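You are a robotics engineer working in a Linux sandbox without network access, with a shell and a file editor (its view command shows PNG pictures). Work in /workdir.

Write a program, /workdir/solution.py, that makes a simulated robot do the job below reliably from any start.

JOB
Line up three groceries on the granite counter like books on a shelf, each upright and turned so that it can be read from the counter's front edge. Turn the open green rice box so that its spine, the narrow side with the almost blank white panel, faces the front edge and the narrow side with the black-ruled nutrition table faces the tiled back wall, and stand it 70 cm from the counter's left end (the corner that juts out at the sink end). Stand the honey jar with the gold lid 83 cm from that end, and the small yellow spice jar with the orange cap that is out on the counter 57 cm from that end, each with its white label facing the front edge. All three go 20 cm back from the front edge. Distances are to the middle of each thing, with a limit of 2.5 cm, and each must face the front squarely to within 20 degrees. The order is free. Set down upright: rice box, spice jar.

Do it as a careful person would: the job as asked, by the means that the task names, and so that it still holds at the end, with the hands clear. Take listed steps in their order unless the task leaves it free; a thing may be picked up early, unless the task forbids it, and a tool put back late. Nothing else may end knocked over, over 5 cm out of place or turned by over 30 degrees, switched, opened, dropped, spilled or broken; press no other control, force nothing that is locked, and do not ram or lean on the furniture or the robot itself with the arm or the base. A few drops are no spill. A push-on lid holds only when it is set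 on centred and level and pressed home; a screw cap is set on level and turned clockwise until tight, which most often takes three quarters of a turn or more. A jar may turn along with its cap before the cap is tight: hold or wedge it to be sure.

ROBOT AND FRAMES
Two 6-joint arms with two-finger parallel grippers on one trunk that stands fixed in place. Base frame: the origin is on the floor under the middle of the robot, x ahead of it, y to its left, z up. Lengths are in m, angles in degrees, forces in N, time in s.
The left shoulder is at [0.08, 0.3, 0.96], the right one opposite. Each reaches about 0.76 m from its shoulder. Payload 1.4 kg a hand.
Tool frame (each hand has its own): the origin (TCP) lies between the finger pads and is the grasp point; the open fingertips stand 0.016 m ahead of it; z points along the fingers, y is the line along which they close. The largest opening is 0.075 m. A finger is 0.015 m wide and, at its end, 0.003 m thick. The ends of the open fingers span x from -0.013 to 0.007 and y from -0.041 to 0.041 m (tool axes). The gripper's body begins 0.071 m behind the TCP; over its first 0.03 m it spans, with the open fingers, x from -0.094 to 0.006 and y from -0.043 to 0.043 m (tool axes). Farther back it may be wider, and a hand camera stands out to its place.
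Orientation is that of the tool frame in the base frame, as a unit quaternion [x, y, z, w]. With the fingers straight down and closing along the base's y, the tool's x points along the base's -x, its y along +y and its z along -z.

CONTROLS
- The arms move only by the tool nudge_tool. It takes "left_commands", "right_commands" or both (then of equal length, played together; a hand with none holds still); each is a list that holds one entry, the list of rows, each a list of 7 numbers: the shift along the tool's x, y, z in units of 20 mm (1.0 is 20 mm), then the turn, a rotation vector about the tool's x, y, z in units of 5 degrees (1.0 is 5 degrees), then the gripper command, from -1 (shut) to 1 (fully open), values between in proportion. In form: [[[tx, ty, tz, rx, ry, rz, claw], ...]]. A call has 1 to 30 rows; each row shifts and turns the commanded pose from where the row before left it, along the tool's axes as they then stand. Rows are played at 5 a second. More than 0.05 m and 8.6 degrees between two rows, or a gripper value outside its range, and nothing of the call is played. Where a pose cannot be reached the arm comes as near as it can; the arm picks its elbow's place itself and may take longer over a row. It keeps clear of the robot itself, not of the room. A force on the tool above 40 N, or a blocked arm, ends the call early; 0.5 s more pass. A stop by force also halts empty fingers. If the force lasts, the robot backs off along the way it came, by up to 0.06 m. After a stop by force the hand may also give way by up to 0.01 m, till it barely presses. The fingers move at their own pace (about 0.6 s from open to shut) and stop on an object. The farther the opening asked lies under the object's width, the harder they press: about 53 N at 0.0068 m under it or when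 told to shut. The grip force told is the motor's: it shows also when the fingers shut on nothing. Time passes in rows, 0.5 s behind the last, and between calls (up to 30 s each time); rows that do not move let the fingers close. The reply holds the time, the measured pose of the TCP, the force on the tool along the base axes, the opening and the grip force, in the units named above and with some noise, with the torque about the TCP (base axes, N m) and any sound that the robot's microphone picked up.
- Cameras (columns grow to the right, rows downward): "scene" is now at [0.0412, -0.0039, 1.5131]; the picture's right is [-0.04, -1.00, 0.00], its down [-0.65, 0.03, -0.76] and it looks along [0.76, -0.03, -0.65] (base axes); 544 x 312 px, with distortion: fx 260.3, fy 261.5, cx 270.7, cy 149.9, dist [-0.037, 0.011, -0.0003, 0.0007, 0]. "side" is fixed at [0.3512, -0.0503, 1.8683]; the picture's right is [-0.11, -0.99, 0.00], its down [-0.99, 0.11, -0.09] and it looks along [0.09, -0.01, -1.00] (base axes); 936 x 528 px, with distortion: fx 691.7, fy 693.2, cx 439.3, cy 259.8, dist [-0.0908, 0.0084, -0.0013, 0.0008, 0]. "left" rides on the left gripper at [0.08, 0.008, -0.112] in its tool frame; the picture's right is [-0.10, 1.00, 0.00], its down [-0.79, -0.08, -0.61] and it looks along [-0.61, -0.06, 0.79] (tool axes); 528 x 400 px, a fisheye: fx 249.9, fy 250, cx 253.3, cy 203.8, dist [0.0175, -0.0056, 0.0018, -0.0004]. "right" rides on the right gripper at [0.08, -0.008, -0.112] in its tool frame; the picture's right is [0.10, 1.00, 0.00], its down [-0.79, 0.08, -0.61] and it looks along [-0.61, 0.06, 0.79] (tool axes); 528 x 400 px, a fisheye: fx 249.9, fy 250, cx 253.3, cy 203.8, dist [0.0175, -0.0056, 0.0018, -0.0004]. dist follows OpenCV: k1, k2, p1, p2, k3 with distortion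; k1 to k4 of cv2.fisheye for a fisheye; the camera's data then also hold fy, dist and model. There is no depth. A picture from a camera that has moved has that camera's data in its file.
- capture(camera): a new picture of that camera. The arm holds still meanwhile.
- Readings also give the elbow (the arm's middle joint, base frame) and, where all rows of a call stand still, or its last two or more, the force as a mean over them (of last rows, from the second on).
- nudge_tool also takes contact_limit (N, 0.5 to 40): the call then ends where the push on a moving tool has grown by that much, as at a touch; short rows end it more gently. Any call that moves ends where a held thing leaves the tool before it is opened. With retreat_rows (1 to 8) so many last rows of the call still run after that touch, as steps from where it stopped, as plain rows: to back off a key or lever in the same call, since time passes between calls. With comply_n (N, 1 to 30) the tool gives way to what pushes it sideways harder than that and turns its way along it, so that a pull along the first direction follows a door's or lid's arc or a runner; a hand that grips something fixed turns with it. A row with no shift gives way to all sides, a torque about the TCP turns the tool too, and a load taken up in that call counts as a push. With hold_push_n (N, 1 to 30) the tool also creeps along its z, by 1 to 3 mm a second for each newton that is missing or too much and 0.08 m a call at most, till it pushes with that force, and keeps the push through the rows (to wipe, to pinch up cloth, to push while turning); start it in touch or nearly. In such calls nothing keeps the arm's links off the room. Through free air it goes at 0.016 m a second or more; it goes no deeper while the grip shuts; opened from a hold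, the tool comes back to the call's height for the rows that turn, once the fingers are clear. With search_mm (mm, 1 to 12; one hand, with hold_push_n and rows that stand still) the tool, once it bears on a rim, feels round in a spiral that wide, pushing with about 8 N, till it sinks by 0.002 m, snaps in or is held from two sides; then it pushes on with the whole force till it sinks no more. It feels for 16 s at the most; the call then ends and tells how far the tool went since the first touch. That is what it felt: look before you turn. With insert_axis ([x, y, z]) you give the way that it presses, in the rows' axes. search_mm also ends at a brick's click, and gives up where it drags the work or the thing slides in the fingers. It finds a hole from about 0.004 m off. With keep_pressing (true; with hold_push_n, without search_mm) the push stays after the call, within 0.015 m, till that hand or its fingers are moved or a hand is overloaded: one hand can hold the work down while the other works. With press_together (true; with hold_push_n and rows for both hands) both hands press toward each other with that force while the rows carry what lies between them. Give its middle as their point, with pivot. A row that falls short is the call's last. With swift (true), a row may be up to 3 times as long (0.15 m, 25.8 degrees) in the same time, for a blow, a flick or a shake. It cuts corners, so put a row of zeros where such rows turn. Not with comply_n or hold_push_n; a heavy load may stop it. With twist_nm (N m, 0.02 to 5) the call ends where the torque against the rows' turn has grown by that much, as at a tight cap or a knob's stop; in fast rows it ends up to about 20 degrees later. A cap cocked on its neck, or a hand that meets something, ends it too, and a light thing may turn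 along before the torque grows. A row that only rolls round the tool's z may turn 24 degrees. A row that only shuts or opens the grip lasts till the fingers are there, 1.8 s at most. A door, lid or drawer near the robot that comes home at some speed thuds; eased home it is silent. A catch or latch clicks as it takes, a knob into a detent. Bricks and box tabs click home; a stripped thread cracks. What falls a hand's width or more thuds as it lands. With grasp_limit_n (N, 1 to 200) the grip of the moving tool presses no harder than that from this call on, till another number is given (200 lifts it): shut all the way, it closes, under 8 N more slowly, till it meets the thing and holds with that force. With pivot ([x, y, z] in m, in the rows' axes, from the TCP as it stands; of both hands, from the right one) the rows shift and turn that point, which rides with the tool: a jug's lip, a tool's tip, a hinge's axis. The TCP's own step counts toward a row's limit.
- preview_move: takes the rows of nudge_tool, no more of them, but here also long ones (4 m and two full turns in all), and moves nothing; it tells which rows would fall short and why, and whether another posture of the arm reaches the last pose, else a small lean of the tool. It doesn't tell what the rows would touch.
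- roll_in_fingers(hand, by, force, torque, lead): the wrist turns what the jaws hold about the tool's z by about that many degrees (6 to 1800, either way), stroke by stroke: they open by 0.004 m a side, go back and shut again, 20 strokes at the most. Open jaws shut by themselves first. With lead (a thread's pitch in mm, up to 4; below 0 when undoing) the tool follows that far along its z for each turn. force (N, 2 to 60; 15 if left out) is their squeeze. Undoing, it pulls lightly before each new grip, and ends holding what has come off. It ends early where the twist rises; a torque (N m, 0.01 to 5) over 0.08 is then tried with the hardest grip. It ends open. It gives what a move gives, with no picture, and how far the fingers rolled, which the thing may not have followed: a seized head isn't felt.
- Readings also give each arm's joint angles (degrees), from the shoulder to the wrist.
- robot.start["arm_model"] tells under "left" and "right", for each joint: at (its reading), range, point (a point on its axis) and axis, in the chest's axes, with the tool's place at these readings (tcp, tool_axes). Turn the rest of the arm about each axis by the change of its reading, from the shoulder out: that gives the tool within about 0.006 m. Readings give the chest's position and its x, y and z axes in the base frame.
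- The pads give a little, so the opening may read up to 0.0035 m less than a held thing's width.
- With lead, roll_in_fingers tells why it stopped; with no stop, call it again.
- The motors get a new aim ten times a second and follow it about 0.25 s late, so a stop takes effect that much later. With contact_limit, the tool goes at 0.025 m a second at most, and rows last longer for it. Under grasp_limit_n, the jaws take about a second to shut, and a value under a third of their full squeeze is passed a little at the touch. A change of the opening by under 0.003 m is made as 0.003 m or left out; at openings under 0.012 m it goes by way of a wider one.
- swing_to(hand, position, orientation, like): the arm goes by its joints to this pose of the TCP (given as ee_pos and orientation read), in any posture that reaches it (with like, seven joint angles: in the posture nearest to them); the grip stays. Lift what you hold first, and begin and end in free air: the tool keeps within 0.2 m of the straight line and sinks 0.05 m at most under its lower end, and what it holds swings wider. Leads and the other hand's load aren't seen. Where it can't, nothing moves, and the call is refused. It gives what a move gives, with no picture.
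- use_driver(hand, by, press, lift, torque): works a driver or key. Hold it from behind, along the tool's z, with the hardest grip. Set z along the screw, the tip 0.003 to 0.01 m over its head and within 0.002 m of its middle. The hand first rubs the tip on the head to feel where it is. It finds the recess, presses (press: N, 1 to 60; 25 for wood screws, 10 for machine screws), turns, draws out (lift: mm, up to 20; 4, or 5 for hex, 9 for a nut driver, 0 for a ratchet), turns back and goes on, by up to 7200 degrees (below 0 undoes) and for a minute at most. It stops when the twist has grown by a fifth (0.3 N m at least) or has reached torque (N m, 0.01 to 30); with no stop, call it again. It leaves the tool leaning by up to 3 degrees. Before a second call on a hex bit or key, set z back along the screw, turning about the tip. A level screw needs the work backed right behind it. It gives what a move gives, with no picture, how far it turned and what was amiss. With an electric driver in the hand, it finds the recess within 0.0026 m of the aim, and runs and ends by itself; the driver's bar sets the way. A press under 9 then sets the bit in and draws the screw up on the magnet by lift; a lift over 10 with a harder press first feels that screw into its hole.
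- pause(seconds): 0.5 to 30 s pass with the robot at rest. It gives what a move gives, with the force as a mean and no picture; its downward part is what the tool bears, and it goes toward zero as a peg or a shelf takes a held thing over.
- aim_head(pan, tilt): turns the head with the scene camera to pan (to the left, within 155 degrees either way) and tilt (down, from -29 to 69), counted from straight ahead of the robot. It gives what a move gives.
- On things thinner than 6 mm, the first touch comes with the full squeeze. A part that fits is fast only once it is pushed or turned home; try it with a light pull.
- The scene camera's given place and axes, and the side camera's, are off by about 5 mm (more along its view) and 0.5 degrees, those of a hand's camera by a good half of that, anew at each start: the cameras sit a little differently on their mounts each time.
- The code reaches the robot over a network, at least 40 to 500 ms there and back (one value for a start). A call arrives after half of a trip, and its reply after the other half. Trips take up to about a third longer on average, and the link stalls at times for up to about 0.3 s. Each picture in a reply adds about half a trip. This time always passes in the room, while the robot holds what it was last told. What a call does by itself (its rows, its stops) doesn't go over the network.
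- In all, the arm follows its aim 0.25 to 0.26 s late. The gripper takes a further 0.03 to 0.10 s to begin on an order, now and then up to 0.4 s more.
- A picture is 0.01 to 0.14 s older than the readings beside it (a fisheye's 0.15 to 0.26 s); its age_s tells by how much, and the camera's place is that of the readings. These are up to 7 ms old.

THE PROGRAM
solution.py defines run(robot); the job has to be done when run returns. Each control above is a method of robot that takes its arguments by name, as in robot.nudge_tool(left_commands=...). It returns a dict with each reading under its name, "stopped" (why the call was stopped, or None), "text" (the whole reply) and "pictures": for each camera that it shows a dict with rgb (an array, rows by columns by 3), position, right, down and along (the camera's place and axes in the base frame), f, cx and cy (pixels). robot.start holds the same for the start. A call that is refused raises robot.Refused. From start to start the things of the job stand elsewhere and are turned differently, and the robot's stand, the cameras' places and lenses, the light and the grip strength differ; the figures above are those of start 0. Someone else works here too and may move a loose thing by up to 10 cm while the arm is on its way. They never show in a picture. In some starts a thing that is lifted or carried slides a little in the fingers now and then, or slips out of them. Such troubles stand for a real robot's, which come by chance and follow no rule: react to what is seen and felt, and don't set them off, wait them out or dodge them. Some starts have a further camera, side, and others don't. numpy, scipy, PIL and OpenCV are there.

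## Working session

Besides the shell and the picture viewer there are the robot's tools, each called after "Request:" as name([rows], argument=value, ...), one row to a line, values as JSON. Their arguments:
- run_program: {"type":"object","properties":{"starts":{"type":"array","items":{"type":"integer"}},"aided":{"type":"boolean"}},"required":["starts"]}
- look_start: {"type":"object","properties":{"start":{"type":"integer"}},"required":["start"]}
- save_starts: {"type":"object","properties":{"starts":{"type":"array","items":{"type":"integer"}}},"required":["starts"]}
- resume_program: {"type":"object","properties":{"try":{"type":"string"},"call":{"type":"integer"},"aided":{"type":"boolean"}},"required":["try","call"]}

Start 0 reads:
time_s: 0.0
left_ee_pos: [0.3062, 0.2991, 0.8853]
left_orientation: [0.003, 1.0, -0.002, 0.002]
left_ft_force: [0.2, -0.2, 0.2]
left_ft_torque: [0.01, -0.03, -0.02]
left_grip_width: 0.075
left_grasp_force: 0.0
left_joint angles: [0.1, 7.8, 0.0, 118.3, 53.7, 89.8, -0.3]
left_elbow: [0.1161, 0.3001, 1.222]
right_ee_pos: [0.3062, -0.3011, 0.8846]
right_orientation: [-0.001, 1.0, 0.0, 0.002]
right_ft_force: [-0.2, -0.3, -1.1]
right_ft_torque: [-0.02, 0.0, 0.04]
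right_grip_width: 0.075
right_grasp_force: 0.0
right_joint angles: [-0.2, 7.9, 0.0, 118.4, 53.5, 90.0, -0.3]
right_elbow: [0.1161, -0.3001, 1.222]
chest position: [-0.0002, 0.0, 0.96]
chest axes: [[1.0, 0.0, 0.0], [0.0, 1.0, 0.0], [0.0, 0.0, 1.0]]
head pan, tilt: [-2.6, 40.6]
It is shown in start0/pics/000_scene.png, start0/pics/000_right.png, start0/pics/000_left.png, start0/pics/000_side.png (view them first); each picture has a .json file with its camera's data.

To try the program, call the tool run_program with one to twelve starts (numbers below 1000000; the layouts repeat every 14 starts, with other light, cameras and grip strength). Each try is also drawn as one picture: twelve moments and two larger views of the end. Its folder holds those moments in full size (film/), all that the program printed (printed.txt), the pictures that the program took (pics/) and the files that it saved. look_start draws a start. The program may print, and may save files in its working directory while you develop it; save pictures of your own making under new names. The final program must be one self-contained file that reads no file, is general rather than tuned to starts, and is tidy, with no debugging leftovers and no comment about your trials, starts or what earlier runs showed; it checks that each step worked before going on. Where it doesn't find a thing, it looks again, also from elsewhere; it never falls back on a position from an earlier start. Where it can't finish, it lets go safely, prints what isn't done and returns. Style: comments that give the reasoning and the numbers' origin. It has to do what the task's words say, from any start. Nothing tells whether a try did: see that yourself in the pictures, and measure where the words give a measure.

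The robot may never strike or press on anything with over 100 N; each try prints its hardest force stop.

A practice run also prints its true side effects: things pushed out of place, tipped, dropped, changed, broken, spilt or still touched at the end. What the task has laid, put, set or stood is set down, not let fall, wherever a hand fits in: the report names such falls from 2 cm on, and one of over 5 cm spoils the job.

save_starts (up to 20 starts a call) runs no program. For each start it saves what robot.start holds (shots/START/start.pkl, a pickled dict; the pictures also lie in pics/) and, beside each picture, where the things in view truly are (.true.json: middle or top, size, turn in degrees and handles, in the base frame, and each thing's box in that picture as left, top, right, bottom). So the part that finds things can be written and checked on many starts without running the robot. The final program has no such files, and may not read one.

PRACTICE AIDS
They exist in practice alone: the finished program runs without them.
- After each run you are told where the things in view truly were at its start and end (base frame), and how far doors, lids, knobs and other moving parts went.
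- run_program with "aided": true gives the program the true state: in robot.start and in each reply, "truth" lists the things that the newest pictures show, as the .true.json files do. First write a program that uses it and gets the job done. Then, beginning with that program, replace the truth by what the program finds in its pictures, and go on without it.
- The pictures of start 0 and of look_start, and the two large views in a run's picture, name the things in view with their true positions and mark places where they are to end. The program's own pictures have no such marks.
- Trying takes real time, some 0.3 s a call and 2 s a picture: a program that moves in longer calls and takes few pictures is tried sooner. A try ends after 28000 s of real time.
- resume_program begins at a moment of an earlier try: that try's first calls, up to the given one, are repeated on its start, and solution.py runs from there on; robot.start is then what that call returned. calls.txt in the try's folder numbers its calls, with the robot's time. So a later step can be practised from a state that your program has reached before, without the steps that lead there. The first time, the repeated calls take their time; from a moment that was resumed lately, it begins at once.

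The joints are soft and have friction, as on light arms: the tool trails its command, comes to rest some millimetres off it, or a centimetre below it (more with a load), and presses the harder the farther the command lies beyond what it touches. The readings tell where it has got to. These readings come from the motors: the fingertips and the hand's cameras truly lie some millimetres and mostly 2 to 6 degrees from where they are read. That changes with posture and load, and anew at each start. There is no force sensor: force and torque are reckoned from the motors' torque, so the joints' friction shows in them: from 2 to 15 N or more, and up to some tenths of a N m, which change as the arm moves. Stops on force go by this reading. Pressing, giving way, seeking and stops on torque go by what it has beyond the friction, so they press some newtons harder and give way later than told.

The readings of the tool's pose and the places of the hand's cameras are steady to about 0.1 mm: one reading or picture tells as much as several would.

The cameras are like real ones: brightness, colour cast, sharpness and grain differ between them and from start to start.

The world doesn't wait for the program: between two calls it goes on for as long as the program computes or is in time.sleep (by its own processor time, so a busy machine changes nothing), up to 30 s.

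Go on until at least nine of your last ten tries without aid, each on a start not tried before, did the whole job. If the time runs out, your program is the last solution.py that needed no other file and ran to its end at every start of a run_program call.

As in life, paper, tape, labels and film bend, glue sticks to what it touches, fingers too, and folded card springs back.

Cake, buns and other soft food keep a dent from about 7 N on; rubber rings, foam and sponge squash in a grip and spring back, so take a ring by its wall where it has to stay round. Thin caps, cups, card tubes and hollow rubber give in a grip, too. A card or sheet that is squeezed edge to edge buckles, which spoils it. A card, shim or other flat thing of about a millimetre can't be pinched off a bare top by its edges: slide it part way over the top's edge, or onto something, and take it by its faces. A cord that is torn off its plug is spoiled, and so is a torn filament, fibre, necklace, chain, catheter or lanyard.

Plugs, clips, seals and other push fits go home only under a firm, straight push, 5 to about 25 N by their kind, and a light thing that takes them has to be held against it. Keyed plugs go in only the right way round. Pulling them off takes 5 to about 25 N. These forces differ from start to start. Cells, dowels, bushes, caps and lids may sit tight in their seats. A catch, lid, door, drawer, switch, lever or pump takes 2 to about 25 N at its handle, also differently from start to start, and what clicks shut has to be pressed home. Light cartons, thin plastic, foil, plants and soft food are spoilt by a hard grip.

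```bash
cd /workdir; ls -laR . | head -50; cat start0/pics/*.json; nproc; free -g; python3 -c "import cv2, numpy, scipy, sys; print(cv2.__version__, numpy.__version__, scipy.__version__, sys.version)"
```

```text
.:
total 16
drwxr-xr-x  4 agent agent 4096 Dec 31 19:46 .
drwxr-xr-x 22 root  root  4096 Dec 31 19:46 ..
drwxr-xr-x  2 agent agent 4096 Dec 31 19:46 pics
drwxr-xr-x  3 agent agent 4096 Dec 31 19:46 start0

./pics:
total 8
drwxr-xr-x 2 agent agent 4096 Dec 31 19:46 .
drwxr-xr-x 4 agent agent 4096 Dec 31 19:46 ..

./start0:
total 12
drwxr-xr-x 3 agent agent 4096 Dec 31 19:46 .
drwxr-xr-x 4 agent agent 4096 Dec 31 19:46 ..
drwxr-xr-x 2 agent agent 4096 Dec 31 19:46 pics

./start0/pics:
total 1740
drwxr-xr-x 2 agent agent   4096 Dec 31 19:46 .
drwxr-xr-x 3 agent agent   4096 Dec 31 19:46 ..
-rw-r--r-- 1 agent agent    276 Jan  1  1970 000_left.json
-rw-r--r-- 1 agent agent 346741 Jan  1  1970 000_left.png
-rw-r--r-- 1 agent agent    276 Jan  1  1970 000_right.json
-rw-r--r-- 1 agent agent 270632 Jan  1  1970 000_right.png
-rw-r--r-- 1 agent agent    275 Jan  1  1970 000_scene.json
-rw-r--r-- 1 agent agent 305846 Jan  1  1970 000_scene.png
-rw-r--r-- 1 agent agent    279 Jan  1  1970 000_side.json
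-rw-r--r-- 1 agent agent 827177 Jan  1  1970 000_side.png
{"position": [0.2253, 0.3074, 0.9962], "right": [0.105, 0.9945, -0.0016], "down": [0.7845, -0.0819, 0.6148], "along": [0.6112, -0.0658, -0.7888], "f": 249.9, "cx": 253.3, "cy": 203.8, "fy": 250.0, "dist": [0.0175, -0.0056, 0.0018, -0.0004], "model": "fisheye", "age_s": 0.207}{"position": [0.2256, -0.3083, 0.9953], "right": [-0.0988, 0.9951, 0.0008], "down": [0.7846, 0.0774, 0.6152], "along": [0.6121, 0.0613, -0.7884], "f": 249.9, "cx": 253.3, "cy": 203.8, "fy": 250.0, "dist": [0.0175, -0.0056, 0.0018, -0.0004], "model": "fisheye", "age_s": 0.201}{"position": [0.0412, -0.0039, 1.5131], "right": [-0.0448, -0.999, 0.0], "down": [-0.6502, 0.0292, -0.7592], "along": [0.7585, -0.034, -0.6508], "f": 260.3, "cx": 270.7, "cy": 149.9, "fy": 261.5, "dist": [-0.037, 0.011, -0.0003, 0.0007, 0], "model": "radial", "age_s": 0.048}{"position": [0.3512, -0.0503, 1.8683], "right": [-0.1142, -0.9935, 0.0], "down": [-0.9894, 0.1138, -0.0901], "along": [0.0895, -0.0103, -0.9959], "f": 691.7, "cx": 439.3, "cy": 259.8, "fy": 693.2, "dist": [-0.0908, 0.0084, -0.0013, 0.0008, 0], "model": "radial", "age_s": 0.044}2
               total        used        free      shared  buff/cache   available
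Mem:               3           0           3           0           0           3
Swap:              0           0           0
4.12.0 2.3.5 1.16.1 3.13.15 (main, Aug  5 2026, 12:25:43) [GCC 15.3.0]
```

View /workdir/start0/pics/000_scene.png

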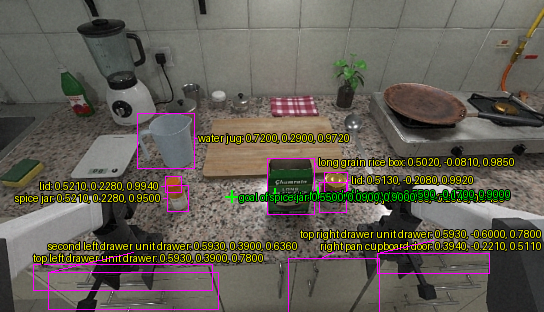

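View /workdir/start0/pics/000_side.png

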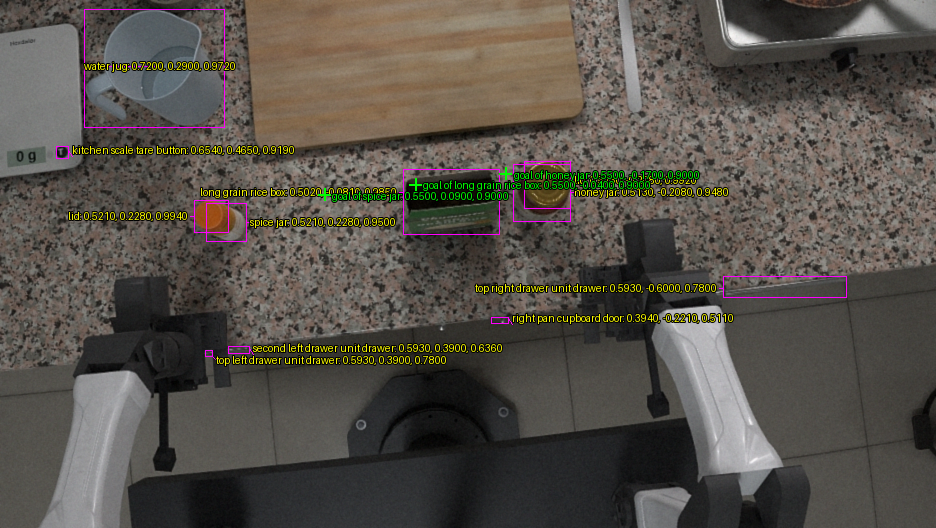

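View /workdir/start0/pics/000_left.png

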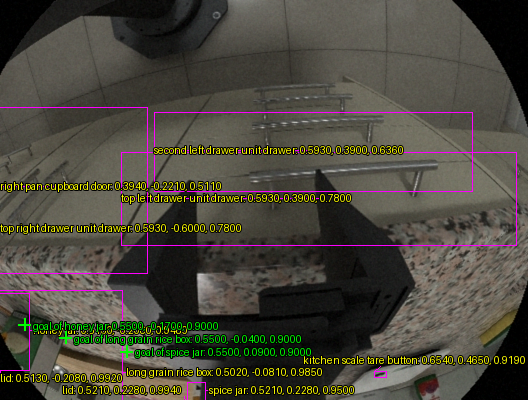

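View /workdir/start0/pics/000_right.png

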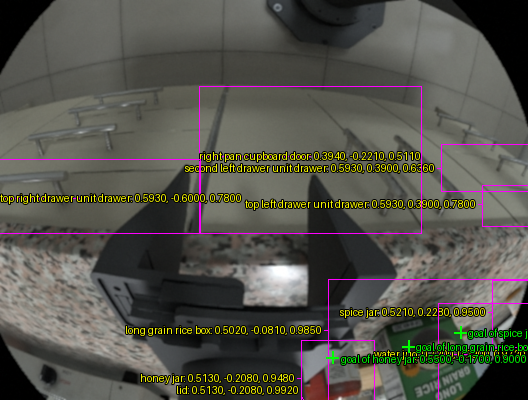

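Request:
save_starts(starts=[0,1,2,3,4,5,6,7,8,9,10,11,12,13])

```text
shots/0: start.pkl, pics/000_scene.true.json, pics/000_right.true.json, pics/000_left.true.json, pics/000_side.true.json
shots/1: start.pkl, pics/000_scene.true.json, pics/000_right.true.json, pics/000_left.true.json, pics/000_side.true.json
shots/2: start.pkl, pics/000_scene.true.json, pics/000_right.true.json, pics/000_left.true.json, pics/000_side.true.json
shots/3: start.pkl, pics/000_scene.true.json, pics/000_right.true.json, pics/000_left.true.json, pics/000_side.true.json
shots/4: start.pkl, pics/000_scene.true.json, pics/000_right.true.json, pics/000_left.true.json, pics/000_side.true.json
shots/5: start.pkl, pics/000_scene.true.json, pics/000_right.true.json, pics/000_left.true.json, pics/000_side.true.json
shots/6: start.pkl, pics/000_scene.true.json, pics/000_right.true.json, pics/000_left.true.json, pics/000_side.true.json
shots/7: start.pkl, pics/000_scene.true.json, pics/000_right.true.json, pics/000_left.true.json, pics/000_side.true.json
shots/8: start.pkl, pics/000_scene.true.json, pics/000_right.true.json, pics/000_left.true.json, pics/000_side.true.json
shots/9: start.pkl, pics/000_scene.true.json, pics/000_right.true.json, pics/000_left.true.json, pics/000_side.true.json
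shots/10: start.pkl, pics/000_scene.true.json, pics/000_right.true.json, pics/000_left.true.json, pics/000_side.true.json
shots/11: start.pkl, pics/000_scene.true.json, pics/000_right.true.json, pics/000_left.true.json, pics/000_side.true.json
shots/12: start.pkl, pics/000_scene.true.json, pics/000_right.true.json, pics/000_left.true.json, pics/000_side.true.json
shots/13: start.pkl, pics/000_scene.true.json, pics/000_right.true.json, pics/000_left.true.json, pics/000_side.true.json
```

```bash
cd /workdir; ls -R shots/0 shots/1; cat shots/0/pics/000_scene.true.json; echo; cat shots/0/pics/000_side.true.json; python3 -c "
import pickle
d=pickle.load(open('shots/0/start.pkl','rb'))
for k,v in d.items():
    if k=='pictures':
        for c,p in v.items(): print(c,{a:(b if a!='rgb' else b.shape) for a,b in p.items()})
    else: print(k,':',repr(v))
"
```

```text
shots/0:
pics
start.pkl

shots/0/pics:
000_left.json
000_left.png
000_left.true.json
000_right.json
000_right.png
000_right.true.json
000_scene.json
000_scene.png
000_scene.true.json
000_side.json
000_side.png
000_side.true.json

shots/1:
pics
start.pkl

shots/1/pics:
000_left.json
000_left.png
000_left.true.json
000_right.json
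000_right.png
000_right.true.json
000_scene.json
000_scene.png
000_scene.true.json
000_side.json
000_side.png
000_side.true.json
{"time_s": 0.0, "things": [{"name": "long grain rice box", "centre": [0.502, -0.081, 0.985], "size": [0.115, 0.048, 0.17], "yaw": -90.0, "tilt": 0, "foot_top_z": [0.9, 1.07], "box": [267, 158, 314, 214]}, {"name": "counter front strip", "top": [0.48, -0.35, 0.9], "size": [1.92, 0.23], "yaw": -90.0}, {"name": "honey jar", "centre": [0.513, -0.208, 0.948], "size": [0.07, 0.07, 0.096], "yaw": -163.0, "tilt": 0, "foot_top_z": [0.9, 0.996], "box": [319, 182, 346, 212]}, {"name": "spice jar", "centre": [0.521, 0.228, 0.95], "size": [0.043, 0.043, 0.1], "yaw": 4.0, "tilt": 0, "foot_top_z": [0.9, 1.0], "box": [167, 185, 188, 211]}, {"name": "lid", "centre": [0.513, -0.208, 0.992], "size": [0.06, 0.059, 0.014], "yaw": -163.0, "tilt": 0, "foot_top_z": [0.985, 0.999], "box": [324, 172, 347, 191]}, {"name": "lid", "centre": [0.521, 0.228, 0.994], "size": [0.039, 0.039, 0.018], "yaw": 4.0, "tilt": 0, "foot_top_z": [0.985, 1.003], "box": [165, 176, 181, 192]}, {"name": "top left drawer unit drawer", "centre": [0.593, 0.39, 0.78], "handles": [[0.347, 0.39, 0.797]], "moves": "slides", "axis": [-1.0, 0.0, 0.0], "now": 0.0, "shut_open": [0.0, 0.475], "box": [33, 264, 212, 290]}, {"name": "kitchen scale tare button", "centre": [0.654, 0.465, 0.919], "handles": [[0.654, 0.465, 0.921]], "moves": "slides", "axis": [0.0, 0.0, -1.0], "now": -0.0, "shut_open": [0.0, 0.002]}, {"name": "second left drawer unit drawer", "centre": [0.593, 0.39, 0.636], "handles": [[0.347, 0.39, 0.653]], "moves": "slides", "axis": [-1.0, 0.0, 0.0], "now": 0.0, "shut_open": [0.0, 0.475], "box": [48, 272, 218, 309]}, {"name": "right pan cupboard door", "centre": [0.394, -0.221, 0.511], "handles":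 [[0.347, -0.146, 0.747]], "moves": "turns", "axis": [0.0, 0.0, 1.0], "pivot": [0.385, -0.342, 0.509], "now": 0.0, "shut_open": [0.0, 108.0], "box": [288, 258, 379, 317]}, {"name": "water jug", "centre": [0.72, 0.29, 0.972], "size": [0.173, 0.12, 0.145], "yaw": 110.0, "tilt": 0, "foot_top_z": [0.9, 1.045], "handles": [[0.693, 0.366, 0.98]], "box": [137, 113, 194, 168]}, {"name": "top right drawer unit drawer", "centre": [0.593, -0.6, 0.78], "handles": [[0.347, -0.6, 0.797]], "moves": "slides", "axis": [-1.0, 0.0, 0.0], "now": 0.0, "shut_open": [0.0, 0.475], "box": [377, 253, 489, 273]}]}
{"time_s": 0.0, "things": [{"name": "long grain rice box", "centre": [0.502, -0.081, 0.985], "size": [0.115, 0.048, 0.17], "yaw": -90.0, "tilt": 0, "foot_top_z": [0.9, 1.07], "box": [403, 169, 499, 234]}, {"name": "counter front strip", "top": [0.48, -0.35, 0.9], "size": [1.92, 0.23], "yaw": -90.0}, {"name": "honey jar", "centre": [0.513, -0.208, 0.948], "size": [0.07, 0.07, 0.096], "yaw": -163.0, "tilt": 0, "foot_top_z": [0.9, 0.996], "box": [513, 164, 570, 221]}, {"name": "spice jar", "centre": [0.521, 0.228, 0.95], "size": [0.043, 0.043, 0.1], "yaw": 4.0, "tilt": 0, "foot_top_z": [0.9, 1.0], "box": [206, 203, 246, 241]}, {"name": "lid", "centre": [0.513, -0.208, 0.992], "size": [0.06, 0.059, 0.014], "yaw": -163.0, "tilt": 0, "foot_top_z": [0.985, 0.999], "box": [524, 161, 570, 208]}, {"name": "lid", "centre": [0.521, 0.228, 0.994], "size": [0.039, 0.039, 0.018], "yaw": 4.0, "tilt": 0, "foot_top_z": [0.985, 1.003], "box": [194, 200, 228, 232]}, {"name": "top left drawer unit drawer", "centre": [0.593, 0.39, 0.78], "handles": [[0.347, 0.39, 0.797]], "moves": "slides", "axis": [-1.0, 0.0, 0.0], "now": 0.0, "shut_open": [0.0, 0.475], "box": [205, 350, 212, 356]}, {"name": "kitchen scale tare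 button", "centre": [0.654, 0.465, 0.919], "handles": [[0.654, 0.465, 0.921]], "moves": "slides", "axis": [0.0, 0.0, -1.0], "now": -0.0, "shut_open": [0.0, 0.002], "box": [56, 146, 68, 158]}, {"name": "second left drawer unit drawer", "centre": [0.593, 0.39, 0.636], "handles": [[0.347, 0.39, 0.653]], "moves": "slides", "axis": [-1.0, 0.0, 0.0], "now": 0.0, "shut_open": [0.0, 0.475], "box": [228, 346, 249, 353]}, {"name": "right pan cupboard door", "centre": [0.394, -0.221, 0.511], "handles": [[0.347, -0.146, 0.747]], "moves": "turns", "axis": [0.0, 0.0, 1.0], "pivot": [0.385, -0.342, 0.509], "now": 0.0, "shut_open": [0.0, 108.0], "box": [491, 317, 508, 323]}, {"name": "water jug", "centre": [0.72, 0.29, 0.972], "size": [0.173, 0.12, 0.145], "yaw": 110.0, "tilt": 0, "foot_top_z": [0.9, 1.045], "handles": [[0.693, 0.366, 0.98]], "box": [84, 9, 224, 127]}, {"name": "top right drawer unit drawer", "centre": [0.593, -0.6, 0.78], "handles": [[0.347, -0.6, 0.797]], "moves": "slides", "axis": [-1.0, 0.0, 0.0], "now": 0.0, "shut_open": [0.0, 0.475], "box": [723, 276, 846, 297]}]}stopped : None
text : 'time_s: 0.0\nleft_ee_pos: [0.3062, 0.2991, 0.8853]\nleft_orientation: [0.003, 1.0, -0.002, 0.002]\nleft_ft_force: [0.2, -0.2, 0.2]\nleft_ft_torque: [0.01, -0.03, -0.02]\nleft_grip_width: 0.075\nleft_grasp_force: 0.0\nleft_joint angles: [0.1, 7.8, 0.0, 118.3, 53.7, 89.8, -0.3]\nleft_elbow: [0.1161, 0.3001, 1.222]\nright_ee_pos: [0.3062, -0.3011, 0.8846]\nright_orientation: [-0.001, 1.0, 0.0, 0.002]\nright_ft_force: [-0.2, -0.3, -1.1]\nright_ft_torque: [-0.02, 0.0, 0.04]\nright_grip_width: 0.075\nright_grasp_force: 0.0\nright_joint angles: [-0.2, 7.9, 0.0, 118.4, 53.5, 90.0, -0.3]\nright_elbow: [0.1161, -0.3001, 1.222]\nchest position: [-0.0002, 0.0, 0.96]\nchest axes: [[1.0, 0.0, 0.0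], [0.0, 1.0, 0.0], [0.0, 0.0, 1.0]]\nhead pan, tilt: [-2.6, 40.6]'
time_s : 0.0
left_ee_pos : [0.3062, 0.2991, 0.8853]
left_orientation : [0.003, 1.0, -0.002, 0.002]
left_ft_force : [0.2, -0.2, 0.2]
left_ft_torque : [0.01, -0.03, -0.02]
left_grip_width : 0.075
left_grasp_force : 0.0
left_joint angles : [0.1, 7.8, 0.0, 118.3, 53.7, 89.8, -0.3]
left_elbow : [0.1161, 0.3001, 1.222]
right_ee_pos : [0.3062, -0.3011, 0.8846]
right_orientation : [-0.001, 1.0, 0.0, 0.002]
right_ft_force : [-0.2, -0.3, -1.1]
right_ft_torque : [-0.02, 0.0, 0.04]
right_grip_width : 0.075
right_grasp_force : 0.0
right_joint angles : [-0.2, 7.9, 0.0, 118.4, 53.5, 90.0, -0.3]
right_elbow : [0.1161, -0.3001, 1.222]
chest position : [-0.0002, 0.0, 0.96]
chest axes : [[1.0, 0.0, 0.0], [0.0, 1.0, 0.0], [0.0, 0.0, 1.0]]
head pan, tilt : [-2.6, 40.6]
scene {'position': array([ 0.0412, -0.0039,  1.5131]), 'right': array([-0.0448, -0.999 ,  0.    ]), 'down': array([-0.6502,  0.0292, -0.7592]), 'along': array([ 0.7585, -0.034 , -0.6508]), 'f': 260.3, 'cx': 270.7, 'cy': 149.9, 'fy': 261.5, 'dist': array([-0.037 ,  0.011 , -0.0003,  0.0007,  0.    ]), 'model': 'radial', 'age_s': 0.048, 'rgb': (312, 544, 3)}
right {'position': array([ 0.2256, -0.3083,  0.9953]), 'right': array([-9.880e-02,  9.951e-01,  8.000e-04]), 'down': array([0.7846, 0.0774, 0.6152]), 'along': array([ 0.6121,  0.0613, -0.7884]), 'f': 249.9, 'cx': 253.3, 'cy': 203.8, 'fy': 250.0, 'dist': array([ 0.0175, -0.0056,  0.0018, -0.0004]), 'model': 'fisheye', 'age_s': 0.201, 'rgb': (400, 528, 3)}
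left {'position': array([0.2253, 0.3074, 0.9962]), 'right': array([ 0.105 ,  0.9945, -0.0016]), 'down': array([ 0.7845, -0.0819,  0.6148]), 'along': array([ 0.6112, -0.0658, -0.7888]), 'f': 249.9, 'cx': 253.3, 'cy': 203.8, 'fy': 250.0, 'dist': array([ 0.0175, -0.0056,  0.0018, -0.0004]), 'model': 'fisheye', 'age_s': 0.207, 'rgb': (400, 528, 3)}
side {'position': array([ 0.3512, -0.0503,  1.8683]), 'right': array([-0.1142, -0.9935,  0.    ]), 'down': array([-0.9894,  0.1138, -0.0901]), 'along': array([ 0.0895, -0.0103, -0.9959]), 'f': 691.7, 'cx': 439.3, 'cy': 259.8, 'fy': 693.2, 'dist': array([-0.0908,  0.0084, -0.0013,  0.0008,  0.    ]), 'model': 'radial', 'age_s': 0.044, 'rgb': (528, 936, 3)}
arm_model : {'left': {'at': [0.09, 7.84, 0.0, 118.25, 53.7, 89.82, -0.31], 'range': [[-148.0, 173.0], [-88.0, 118.0], [0.0, 0.0], [2.0, 175.0], [-88.0, 88.0], [2.0, 178.0], [-118.0, 118.0]], 'point': [[0.06, 0.3, -0.0409], [0.08, 0.2999, 0.0], [0.08, 0.2999, 0.0], [0.116, 0.2999, 0.2615], [0.3493, 0.2995, 0.1657], [0.3891, 0.2995, 0.0918], [0.3497, 0.2994, 0.0564]], 'axis': [[0.0, 0.0, -1.0], [0.0016, 1.0, 0.0], [0.0, 0.0, 0.0], [0.0016, 1.0, 0.0], [0.0016, 1.0, 0.0], [1.0, -0.0016, 0.0035], [-0.0035, 0.0031, 1.0]], 'slides': [False, False, False, False, False, False, False], 'tcp': [0.3062, 0.2993, -0.0748], 'tool_axes': [[-1.0, 0.007, -0.0035], [0.0071, 1.0, -0.003], [0.0035, -0.0031, -1.0]]}, 'right': {'at': [-0.22, 7.88, 0.0, 118.36, 53.51, 89.97, -0.34], 'range': [[-148.0, 173.0], [-88.0, 118.0], [0.0, 0.0], [2.0, 175.0], [-88.0, 88.0], [2.0, 178.0], [-118.0, 118.0]], 'point': [[0.06, -0.3, -0.0409], [0.08, -0.3001, 0.0], [0.08, -0.3001, 0.0], [0.1162, -0.3002, 0.2615], [0.3493, -0.3011, 0.1651], [0.3891, -0.3013, 0.0913], [0.3497, -0.3011, 0.0558]], 'axis': [[0.0, 0.0, 1.0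], [0.0038, 1.0, 0.0], [0.0, 0.0, 0.0], [0.0038, 1.0, 0.0], [0.0038, 1.0, 0.0], [-1.0, 0.0038, -0.0044], [0.0044, 0.0005, -1.0]], 'slides': [False, False, False, False, False, False, False], 'tcp': [0.3063, -0.3011, -0.0754], 'tool_axes': [[-1.0, -0.0021, -0.0044], [-0.0021, 1.0, 0.0005], [0.0044, 0.0005, -1.0]]}}
```

```bash
cd /workdir; cat > /workdir/summ.py <<'EOF'
import pickle, json, sys, os, glob
import numpy as np
for s in sorted(map(int, os.listdir('shots'))):
    d=pickle.load(open(f'shots/{s}/start.pkl','rb'))
    th={}
    for f in glob.glob(f'shots/{s}/pics/*.true.json'):
        for t in json.load(open(f))['things']:
            th.setdefault(t['name'],t)
    print(s, list(d['pictures']), d['head pan, tilt'], d['left_ee_pos'], d['chest position'], d['pictures']['scene']['position'], d['pictures']['scene']['rgb'].shape,d['pictures']['scene']['f'], d['pictures']['left']['rgb'].shape,d['pictures']['left']['f'])
    for n,t in th.items():
        if 'moves' in t or n=='lid': continue
        print('    ',n,t.get('centre',t.get('top')),t['size'],t['yaw'])
EOF
python3 summ.py
python3 -c "
from PIL import Image
ims=[Image.open(f'shots/{s}/pics/000_scene.png') for s in range(14)]
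W=max(i.width for i in ims);H=max(i.height for i in ims)
for k,(a,b) in enumerate([(0,6),(6,14)]):
    n=b-a
    M=Image.new('RGB',(W*2,H*((n+1)//2)))
    for i in range(n): M.paste(ims[a+i],((i%2)*W,(i//2)*H))
    M.save(f'pics/m{k}.png')
"
```

```text
0 ['scene', 'right', 'left', 'side'] [-2.6, 40.6] [0.3062, 0.2991, 0.8853] [-0.0002, 0.0, 0.96] [ 0.0412 -0.0039  1.5131] (312, 544, 3) 260.3 (400, 528, 3) 249.9
     long grain rice box [0.502, -0.081, 0.985] [0.115, 0.048, 0.17] -90.0
     counter front strip [0.48, -0.35, 0.9] [1.92, 0.23] -90.0
     honey jar [0.513, -0.208, 0.948] [0.07, 0.07, 0.096] -163.0
     spice jar [0.521, 0.228, 0.95] [0.043, 0.043, 0.1] 4.0
     water jug [0.72, 0.29, 0.972] [0.173, 0.12, 0.145] 110.0
1 ['scene', 'right', 'left', 'side'] [-17.1, 52.3] [0.3069, 0.2981, 0.8851] [0.0001, 0.0001, 0.9599] [ 0.0276 -0.0226  1.4963] (312, 544, 3) 242.5 (400, 528, 3) 249.9
     long grain rice box [0.468, -0.036, 0.985] [0.115, 0.048, 0.17] -90.0
     counter front strip [0.48, -0.35, 0.9] [1.92, 0.23] -90.0
     honey jar [0.55, -0.409, 0.948] [0.07, 0.07, 0.096] 146.0
     spice jar [0.529, 0.211, 0.95] [0.043, 0.043, 0.1] 8.0
     water jug [0.72, 0.29, 0.972] [0.173, 0.12, 0.145] 110.0
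2 ['scene', 'right', 'left', 'side'] [0.7, 55.4] [0.3057, 0.3002, 1.0329] [-0.0, -0.0001, 0.9599] [2.7700e-02 9.0000e-04 1.4922e+00] (312, 544, 3) 218.2 (400, 528, 3) 249.9
     long grain rice box [0.458, -0.09, 0.985] [0.115, 0.048, 0.17] -90.0
     counter front strip [0.43, -0.3, 0.9] [1.92, 0.23] -90.0
     honey jar [0.494, -0.344, 0.948] [0.07, 0.07, 0.096] -86.0
     spice jar [0.473, 0.281, 0.95] [0.043, 0.043, 0.1] -58.0
     water jug [0.67, 0.34, 0.972] [0.173, 0.12, 0.145] 110.0
3 ['scene', 'right', 'left', 'side'] [7.8, 56.7] [0.3067, 0.3015, 0.8851] [0.0, -0.0, 0.96] [0.0256 0.0098 1.4906] (312, 544, 3) 234.3 (400, 528, 3) 249.9
     long grain rice box [0.477, 0.003, 0.985] [0.115, 0.048, 0.17] -90.0
     counter front strip [0.48, -0.25, 0.9] [1.92, 0.23] -90.0
     honey jar [0.511, -0.299, 0.948] [0.07, 0.07, 0.096] 56.0
     spice jar [0.521, 0.31, 0.95] [0.043, 0.043, 0.1] -35.0
     water jug [0.72, 0.39, 0.972] [0.173, 0.12, 0.145] 110.0
4 ['scene', 'right', 'left', 'side'] [-7.8, 36.5] [0.3057, 0.2997, 0.8847] [0.0001, 0.0001, 0.9598] [ 0.0433 -0.0122  1.5195] (312, 544, 3) 222.1 (400, 528, 3) 249.9
     long grain rice box [0.508, -0.122, 0.985] [0.115, 0.048, 0.17] -90.0
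     counter front strip [0.48, -0.35, 0.9] [1.92, 0.23] -90.0
     honey jar [0.549, -0.393, 0.948] [0.07, 0.07, 0.096] -127.0
     spice jar [0.544, 0.215, 0.95] [0.043, 0.043, 0.1] -135.0
     water jug [0.72, 0.29, 0.972] [0.173, 0.12, 0.145] 110.0
5 ['scene', 'right', 'left', 'side'] [-0.9, 54.3] [0.3059, 0.3015, 0.8854] [0.0001, -0.0001, 0.9601] [ 2.8900e-02 -1.1000e-03  1.4937e+00] (312, 544, 3) 266.3 (400, 528, 3) 249.9
     long grain rice box [0.469, 0.023, 0.985] [0.115, 0.048, 0.17] -90.0
     counter front strip [0.48, -0.25, 0.9] [1.92, 0.23] -90.0
     honey jar [0.521, -0.126, 0.948] [0.07, 0.07, 0.096] 167.0
     spice jar [0.523, 0.327, 0.95] [0.043, 0.043, 0.1] -95.0
     water jug [0.72, 0.39, 0.972] [0.173, 0.12, 0.145] 110.0
6 ['scene', 'right', 'left', 'side'] [-3.5, 56.7] [0.3064, 0.3, 0.8855] [0.0001, 0.0, 0.9602] [ 0.026  -0.0045  1.4905] (312, 544, 3) 235.3 (400, 528, 3) 249.9
     long grain rice box [0.456, -0.112, 0.985] [0.115, 0.048, 0.17] -90.0
     counter front strip [0.48, -0.35, 0.9] [1.92, 0.23] -90.0
     honey jar [0.511, -0.278, 0.948] [0.07, 0.07, 0.096] -74.0
     spice jar [0.519, 0.233, 0.95] [0.043, 0.043, 0.1] 125.0
     water jug [0.72, 0.29, 0.972] [0.173, 0.12, 0.145] 110.0
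7 ['scene', 'right', 'left', 'side'] [-14.8, 59.2] [0.3066, 0.3, 0.8851] [-0.0, -0.0001, 0.9601] [ 0.0211 -0.0178  1.4875] (312, 544, 3) 203.3 (400, 528, 3) 249.9
     long grain rice box [0.501, -0.052, 0.985] [0.115, 0.048, 0.17] -90.0
     counter front strip [0.48, -0.35, 0.9] [1.92, 0.23] -90.0
     honey jar [0.547, -0.299, 0.948] [0.07, 0.07, 0.096] -136.0
     spice jar [0.54, 0.217, 0.95] [0.043, 0.043, 0.1] -56.0
     water jug [0.72, 0.29, 0.972] [0.173, 0.12, 0.145] 110.0
8 ['scene', 'right', 'left', 'side'] [-13.1, 41.6] [0.3062, 0.3002, 0.8877] [0.0, 0.0003, 0.96] [ 0.0383 -0.0196  1.5115] (312, 544, 3) 253.8 (400, 528, 3) 249.9
     long grain rice box [0.501, -0.105, 0.985] [0.115, 0.048, 0.17] -90.0
     counter front strip [0.48, -0.35, 0.9] [1.92, 0.23] -90.0
     honey jar [0.549, -0.248, 0.948] [0.07, 0.07, 0.096] -120.0
     spice jar [0.572, 0.231, 0.95] [0.043, 0.043, 0.1] 55.0
     water jug [0.72, 0.29, 0.972] [0.173, 0.12, 0.145] 110.0
9 ['scene', 'right', 'left', 'side'] [-11.4, 42.4] [0.3064, 0.2978, 0.8845] [0.0, 0.0, 0.9599] [ 0.0383 -0.0171  1.5104] (312, 544, 3) 215.7 (400, 528, 3) 249.9
     long grain rice box [0.442, 0.003, 0.985] [0.115, 0.048, 0.17] -90.0
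     counter front strip [0.48, -0.3, 0.9] [1.92, 0.23] -90.0
     honey jar [0.511, -0.273, 0.948] [0.07, 0.07, 0.096] -12.0
     spice jar [0.536, 0.272, 0.95] [0.043, 0.043, 0.1] -143.0
     water jug [0.72, 0.34, 0.972] [0.173, 0.12, 0.145] 110.0
10 ['scene', 'right', 'left', 'side'] [2.9, 57.0] [0.305, 0.3002, 0.8839] [0.0, -0.0, 0.9601] [0.0258 0.0036 1.4901] (312, 544, 3) 251.0 (400, 528, 3) 249.9
     long grain rice box [0.469, -0.14, 0.985] [0.115, 0.048, 0.17] -90.0
     counter front strip [0.48, -0.4, 0.9] [1.92, 0.23] -90.0
     honey jar [0.547, -0.388, 0.948] [0.07, 0.07, 0.096] -105.0
     spice jar [0.562, 0.179, 0.95] [0.043, 0.043, 0.1] 150.0
     water jug [0.72, 0.24, 0.972] [0.173, 0.12, 0.145] 110.0
11 ['scene', 'right', 'left', 'side'] [-12.9, 48.3] [0.3025, 0.2982, 0.8875] [-0.0, 0.0001, 0.9601] [ 0.0329 -0.0181  1.5018] (312, 544, 3) 279.2 (400, 528, 3) 249.9
     long grain rice box [0.495, -0.173, 0.985] [0.115, 0.048, 0.17] -90.0
     counter front strip [0.48, -0.35, 0.9] [1.92, 0.23] -90.0
     honey jar [0.542, -0.39, 0.948] [0.07, 0.07, 0.096] -172.0
     spice jar [0.516, 0.22, 0.95] [0.043, 0.043, 0.1] -137.0
     water jug [0.72, 0.29, 0.972] [0.173, 0.12, 0.145] 110.0
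12 ['scene', 'right', 'left', 'side'] [8.2, 46.8] [0.3057, 0.3001, 0.8856] [-0.0001, -0.0002, 0.9599] [0.0354 0.0118 1.504 ] (312, 544, 3) 231.7 (400, 528, 3) 249.9
     long grain rice box [0.459, -0.067, 0.985] [0.115, 0.048, 0.17] -90.0
     counter front strip [0.48, -0.35, 0.9] [1.92, 0.23] -90.0
     honey jar [0.528, -0.249, 0.948] [0.07, 0.07, 0.096] 173.0
     spice jar [0.511, 0.214, 0.95] [0.043, 0.043, 0.1] -96.0
     water jug [0.72, 0.29, 0.972] [0.173, 0.12, 0.145] 110.0
13 ['scene', 'right', 'left', 'side'] [0.8, 40.2] [0.3031, 0.2974, 0.8918] [-0.0002, 0.0001, 0.9599] [4.1500e-02 1.3000e-03 1.5137e+00] (312, 544, 3) 240.1 (400, 528, 3) 249.9
     long grain rice box [0.503, 0.018, 0.985] [0.115, 0.048, 0.17] -90.0
     counter front strip [0.48, -0.3, 0.9] [1.92, 0.23] -90.0
     honey jar [0.559, -0.342, 0.948] [0.07, 0.07, 0.096] 157.0
     spice jar [0.552, 0.289, 0.95] [0.043, 0.043, 0.1] 169.0
     water jug [0.72, 0.34, 0.972] [0.173, 0.12, 0.145] 110.0
```

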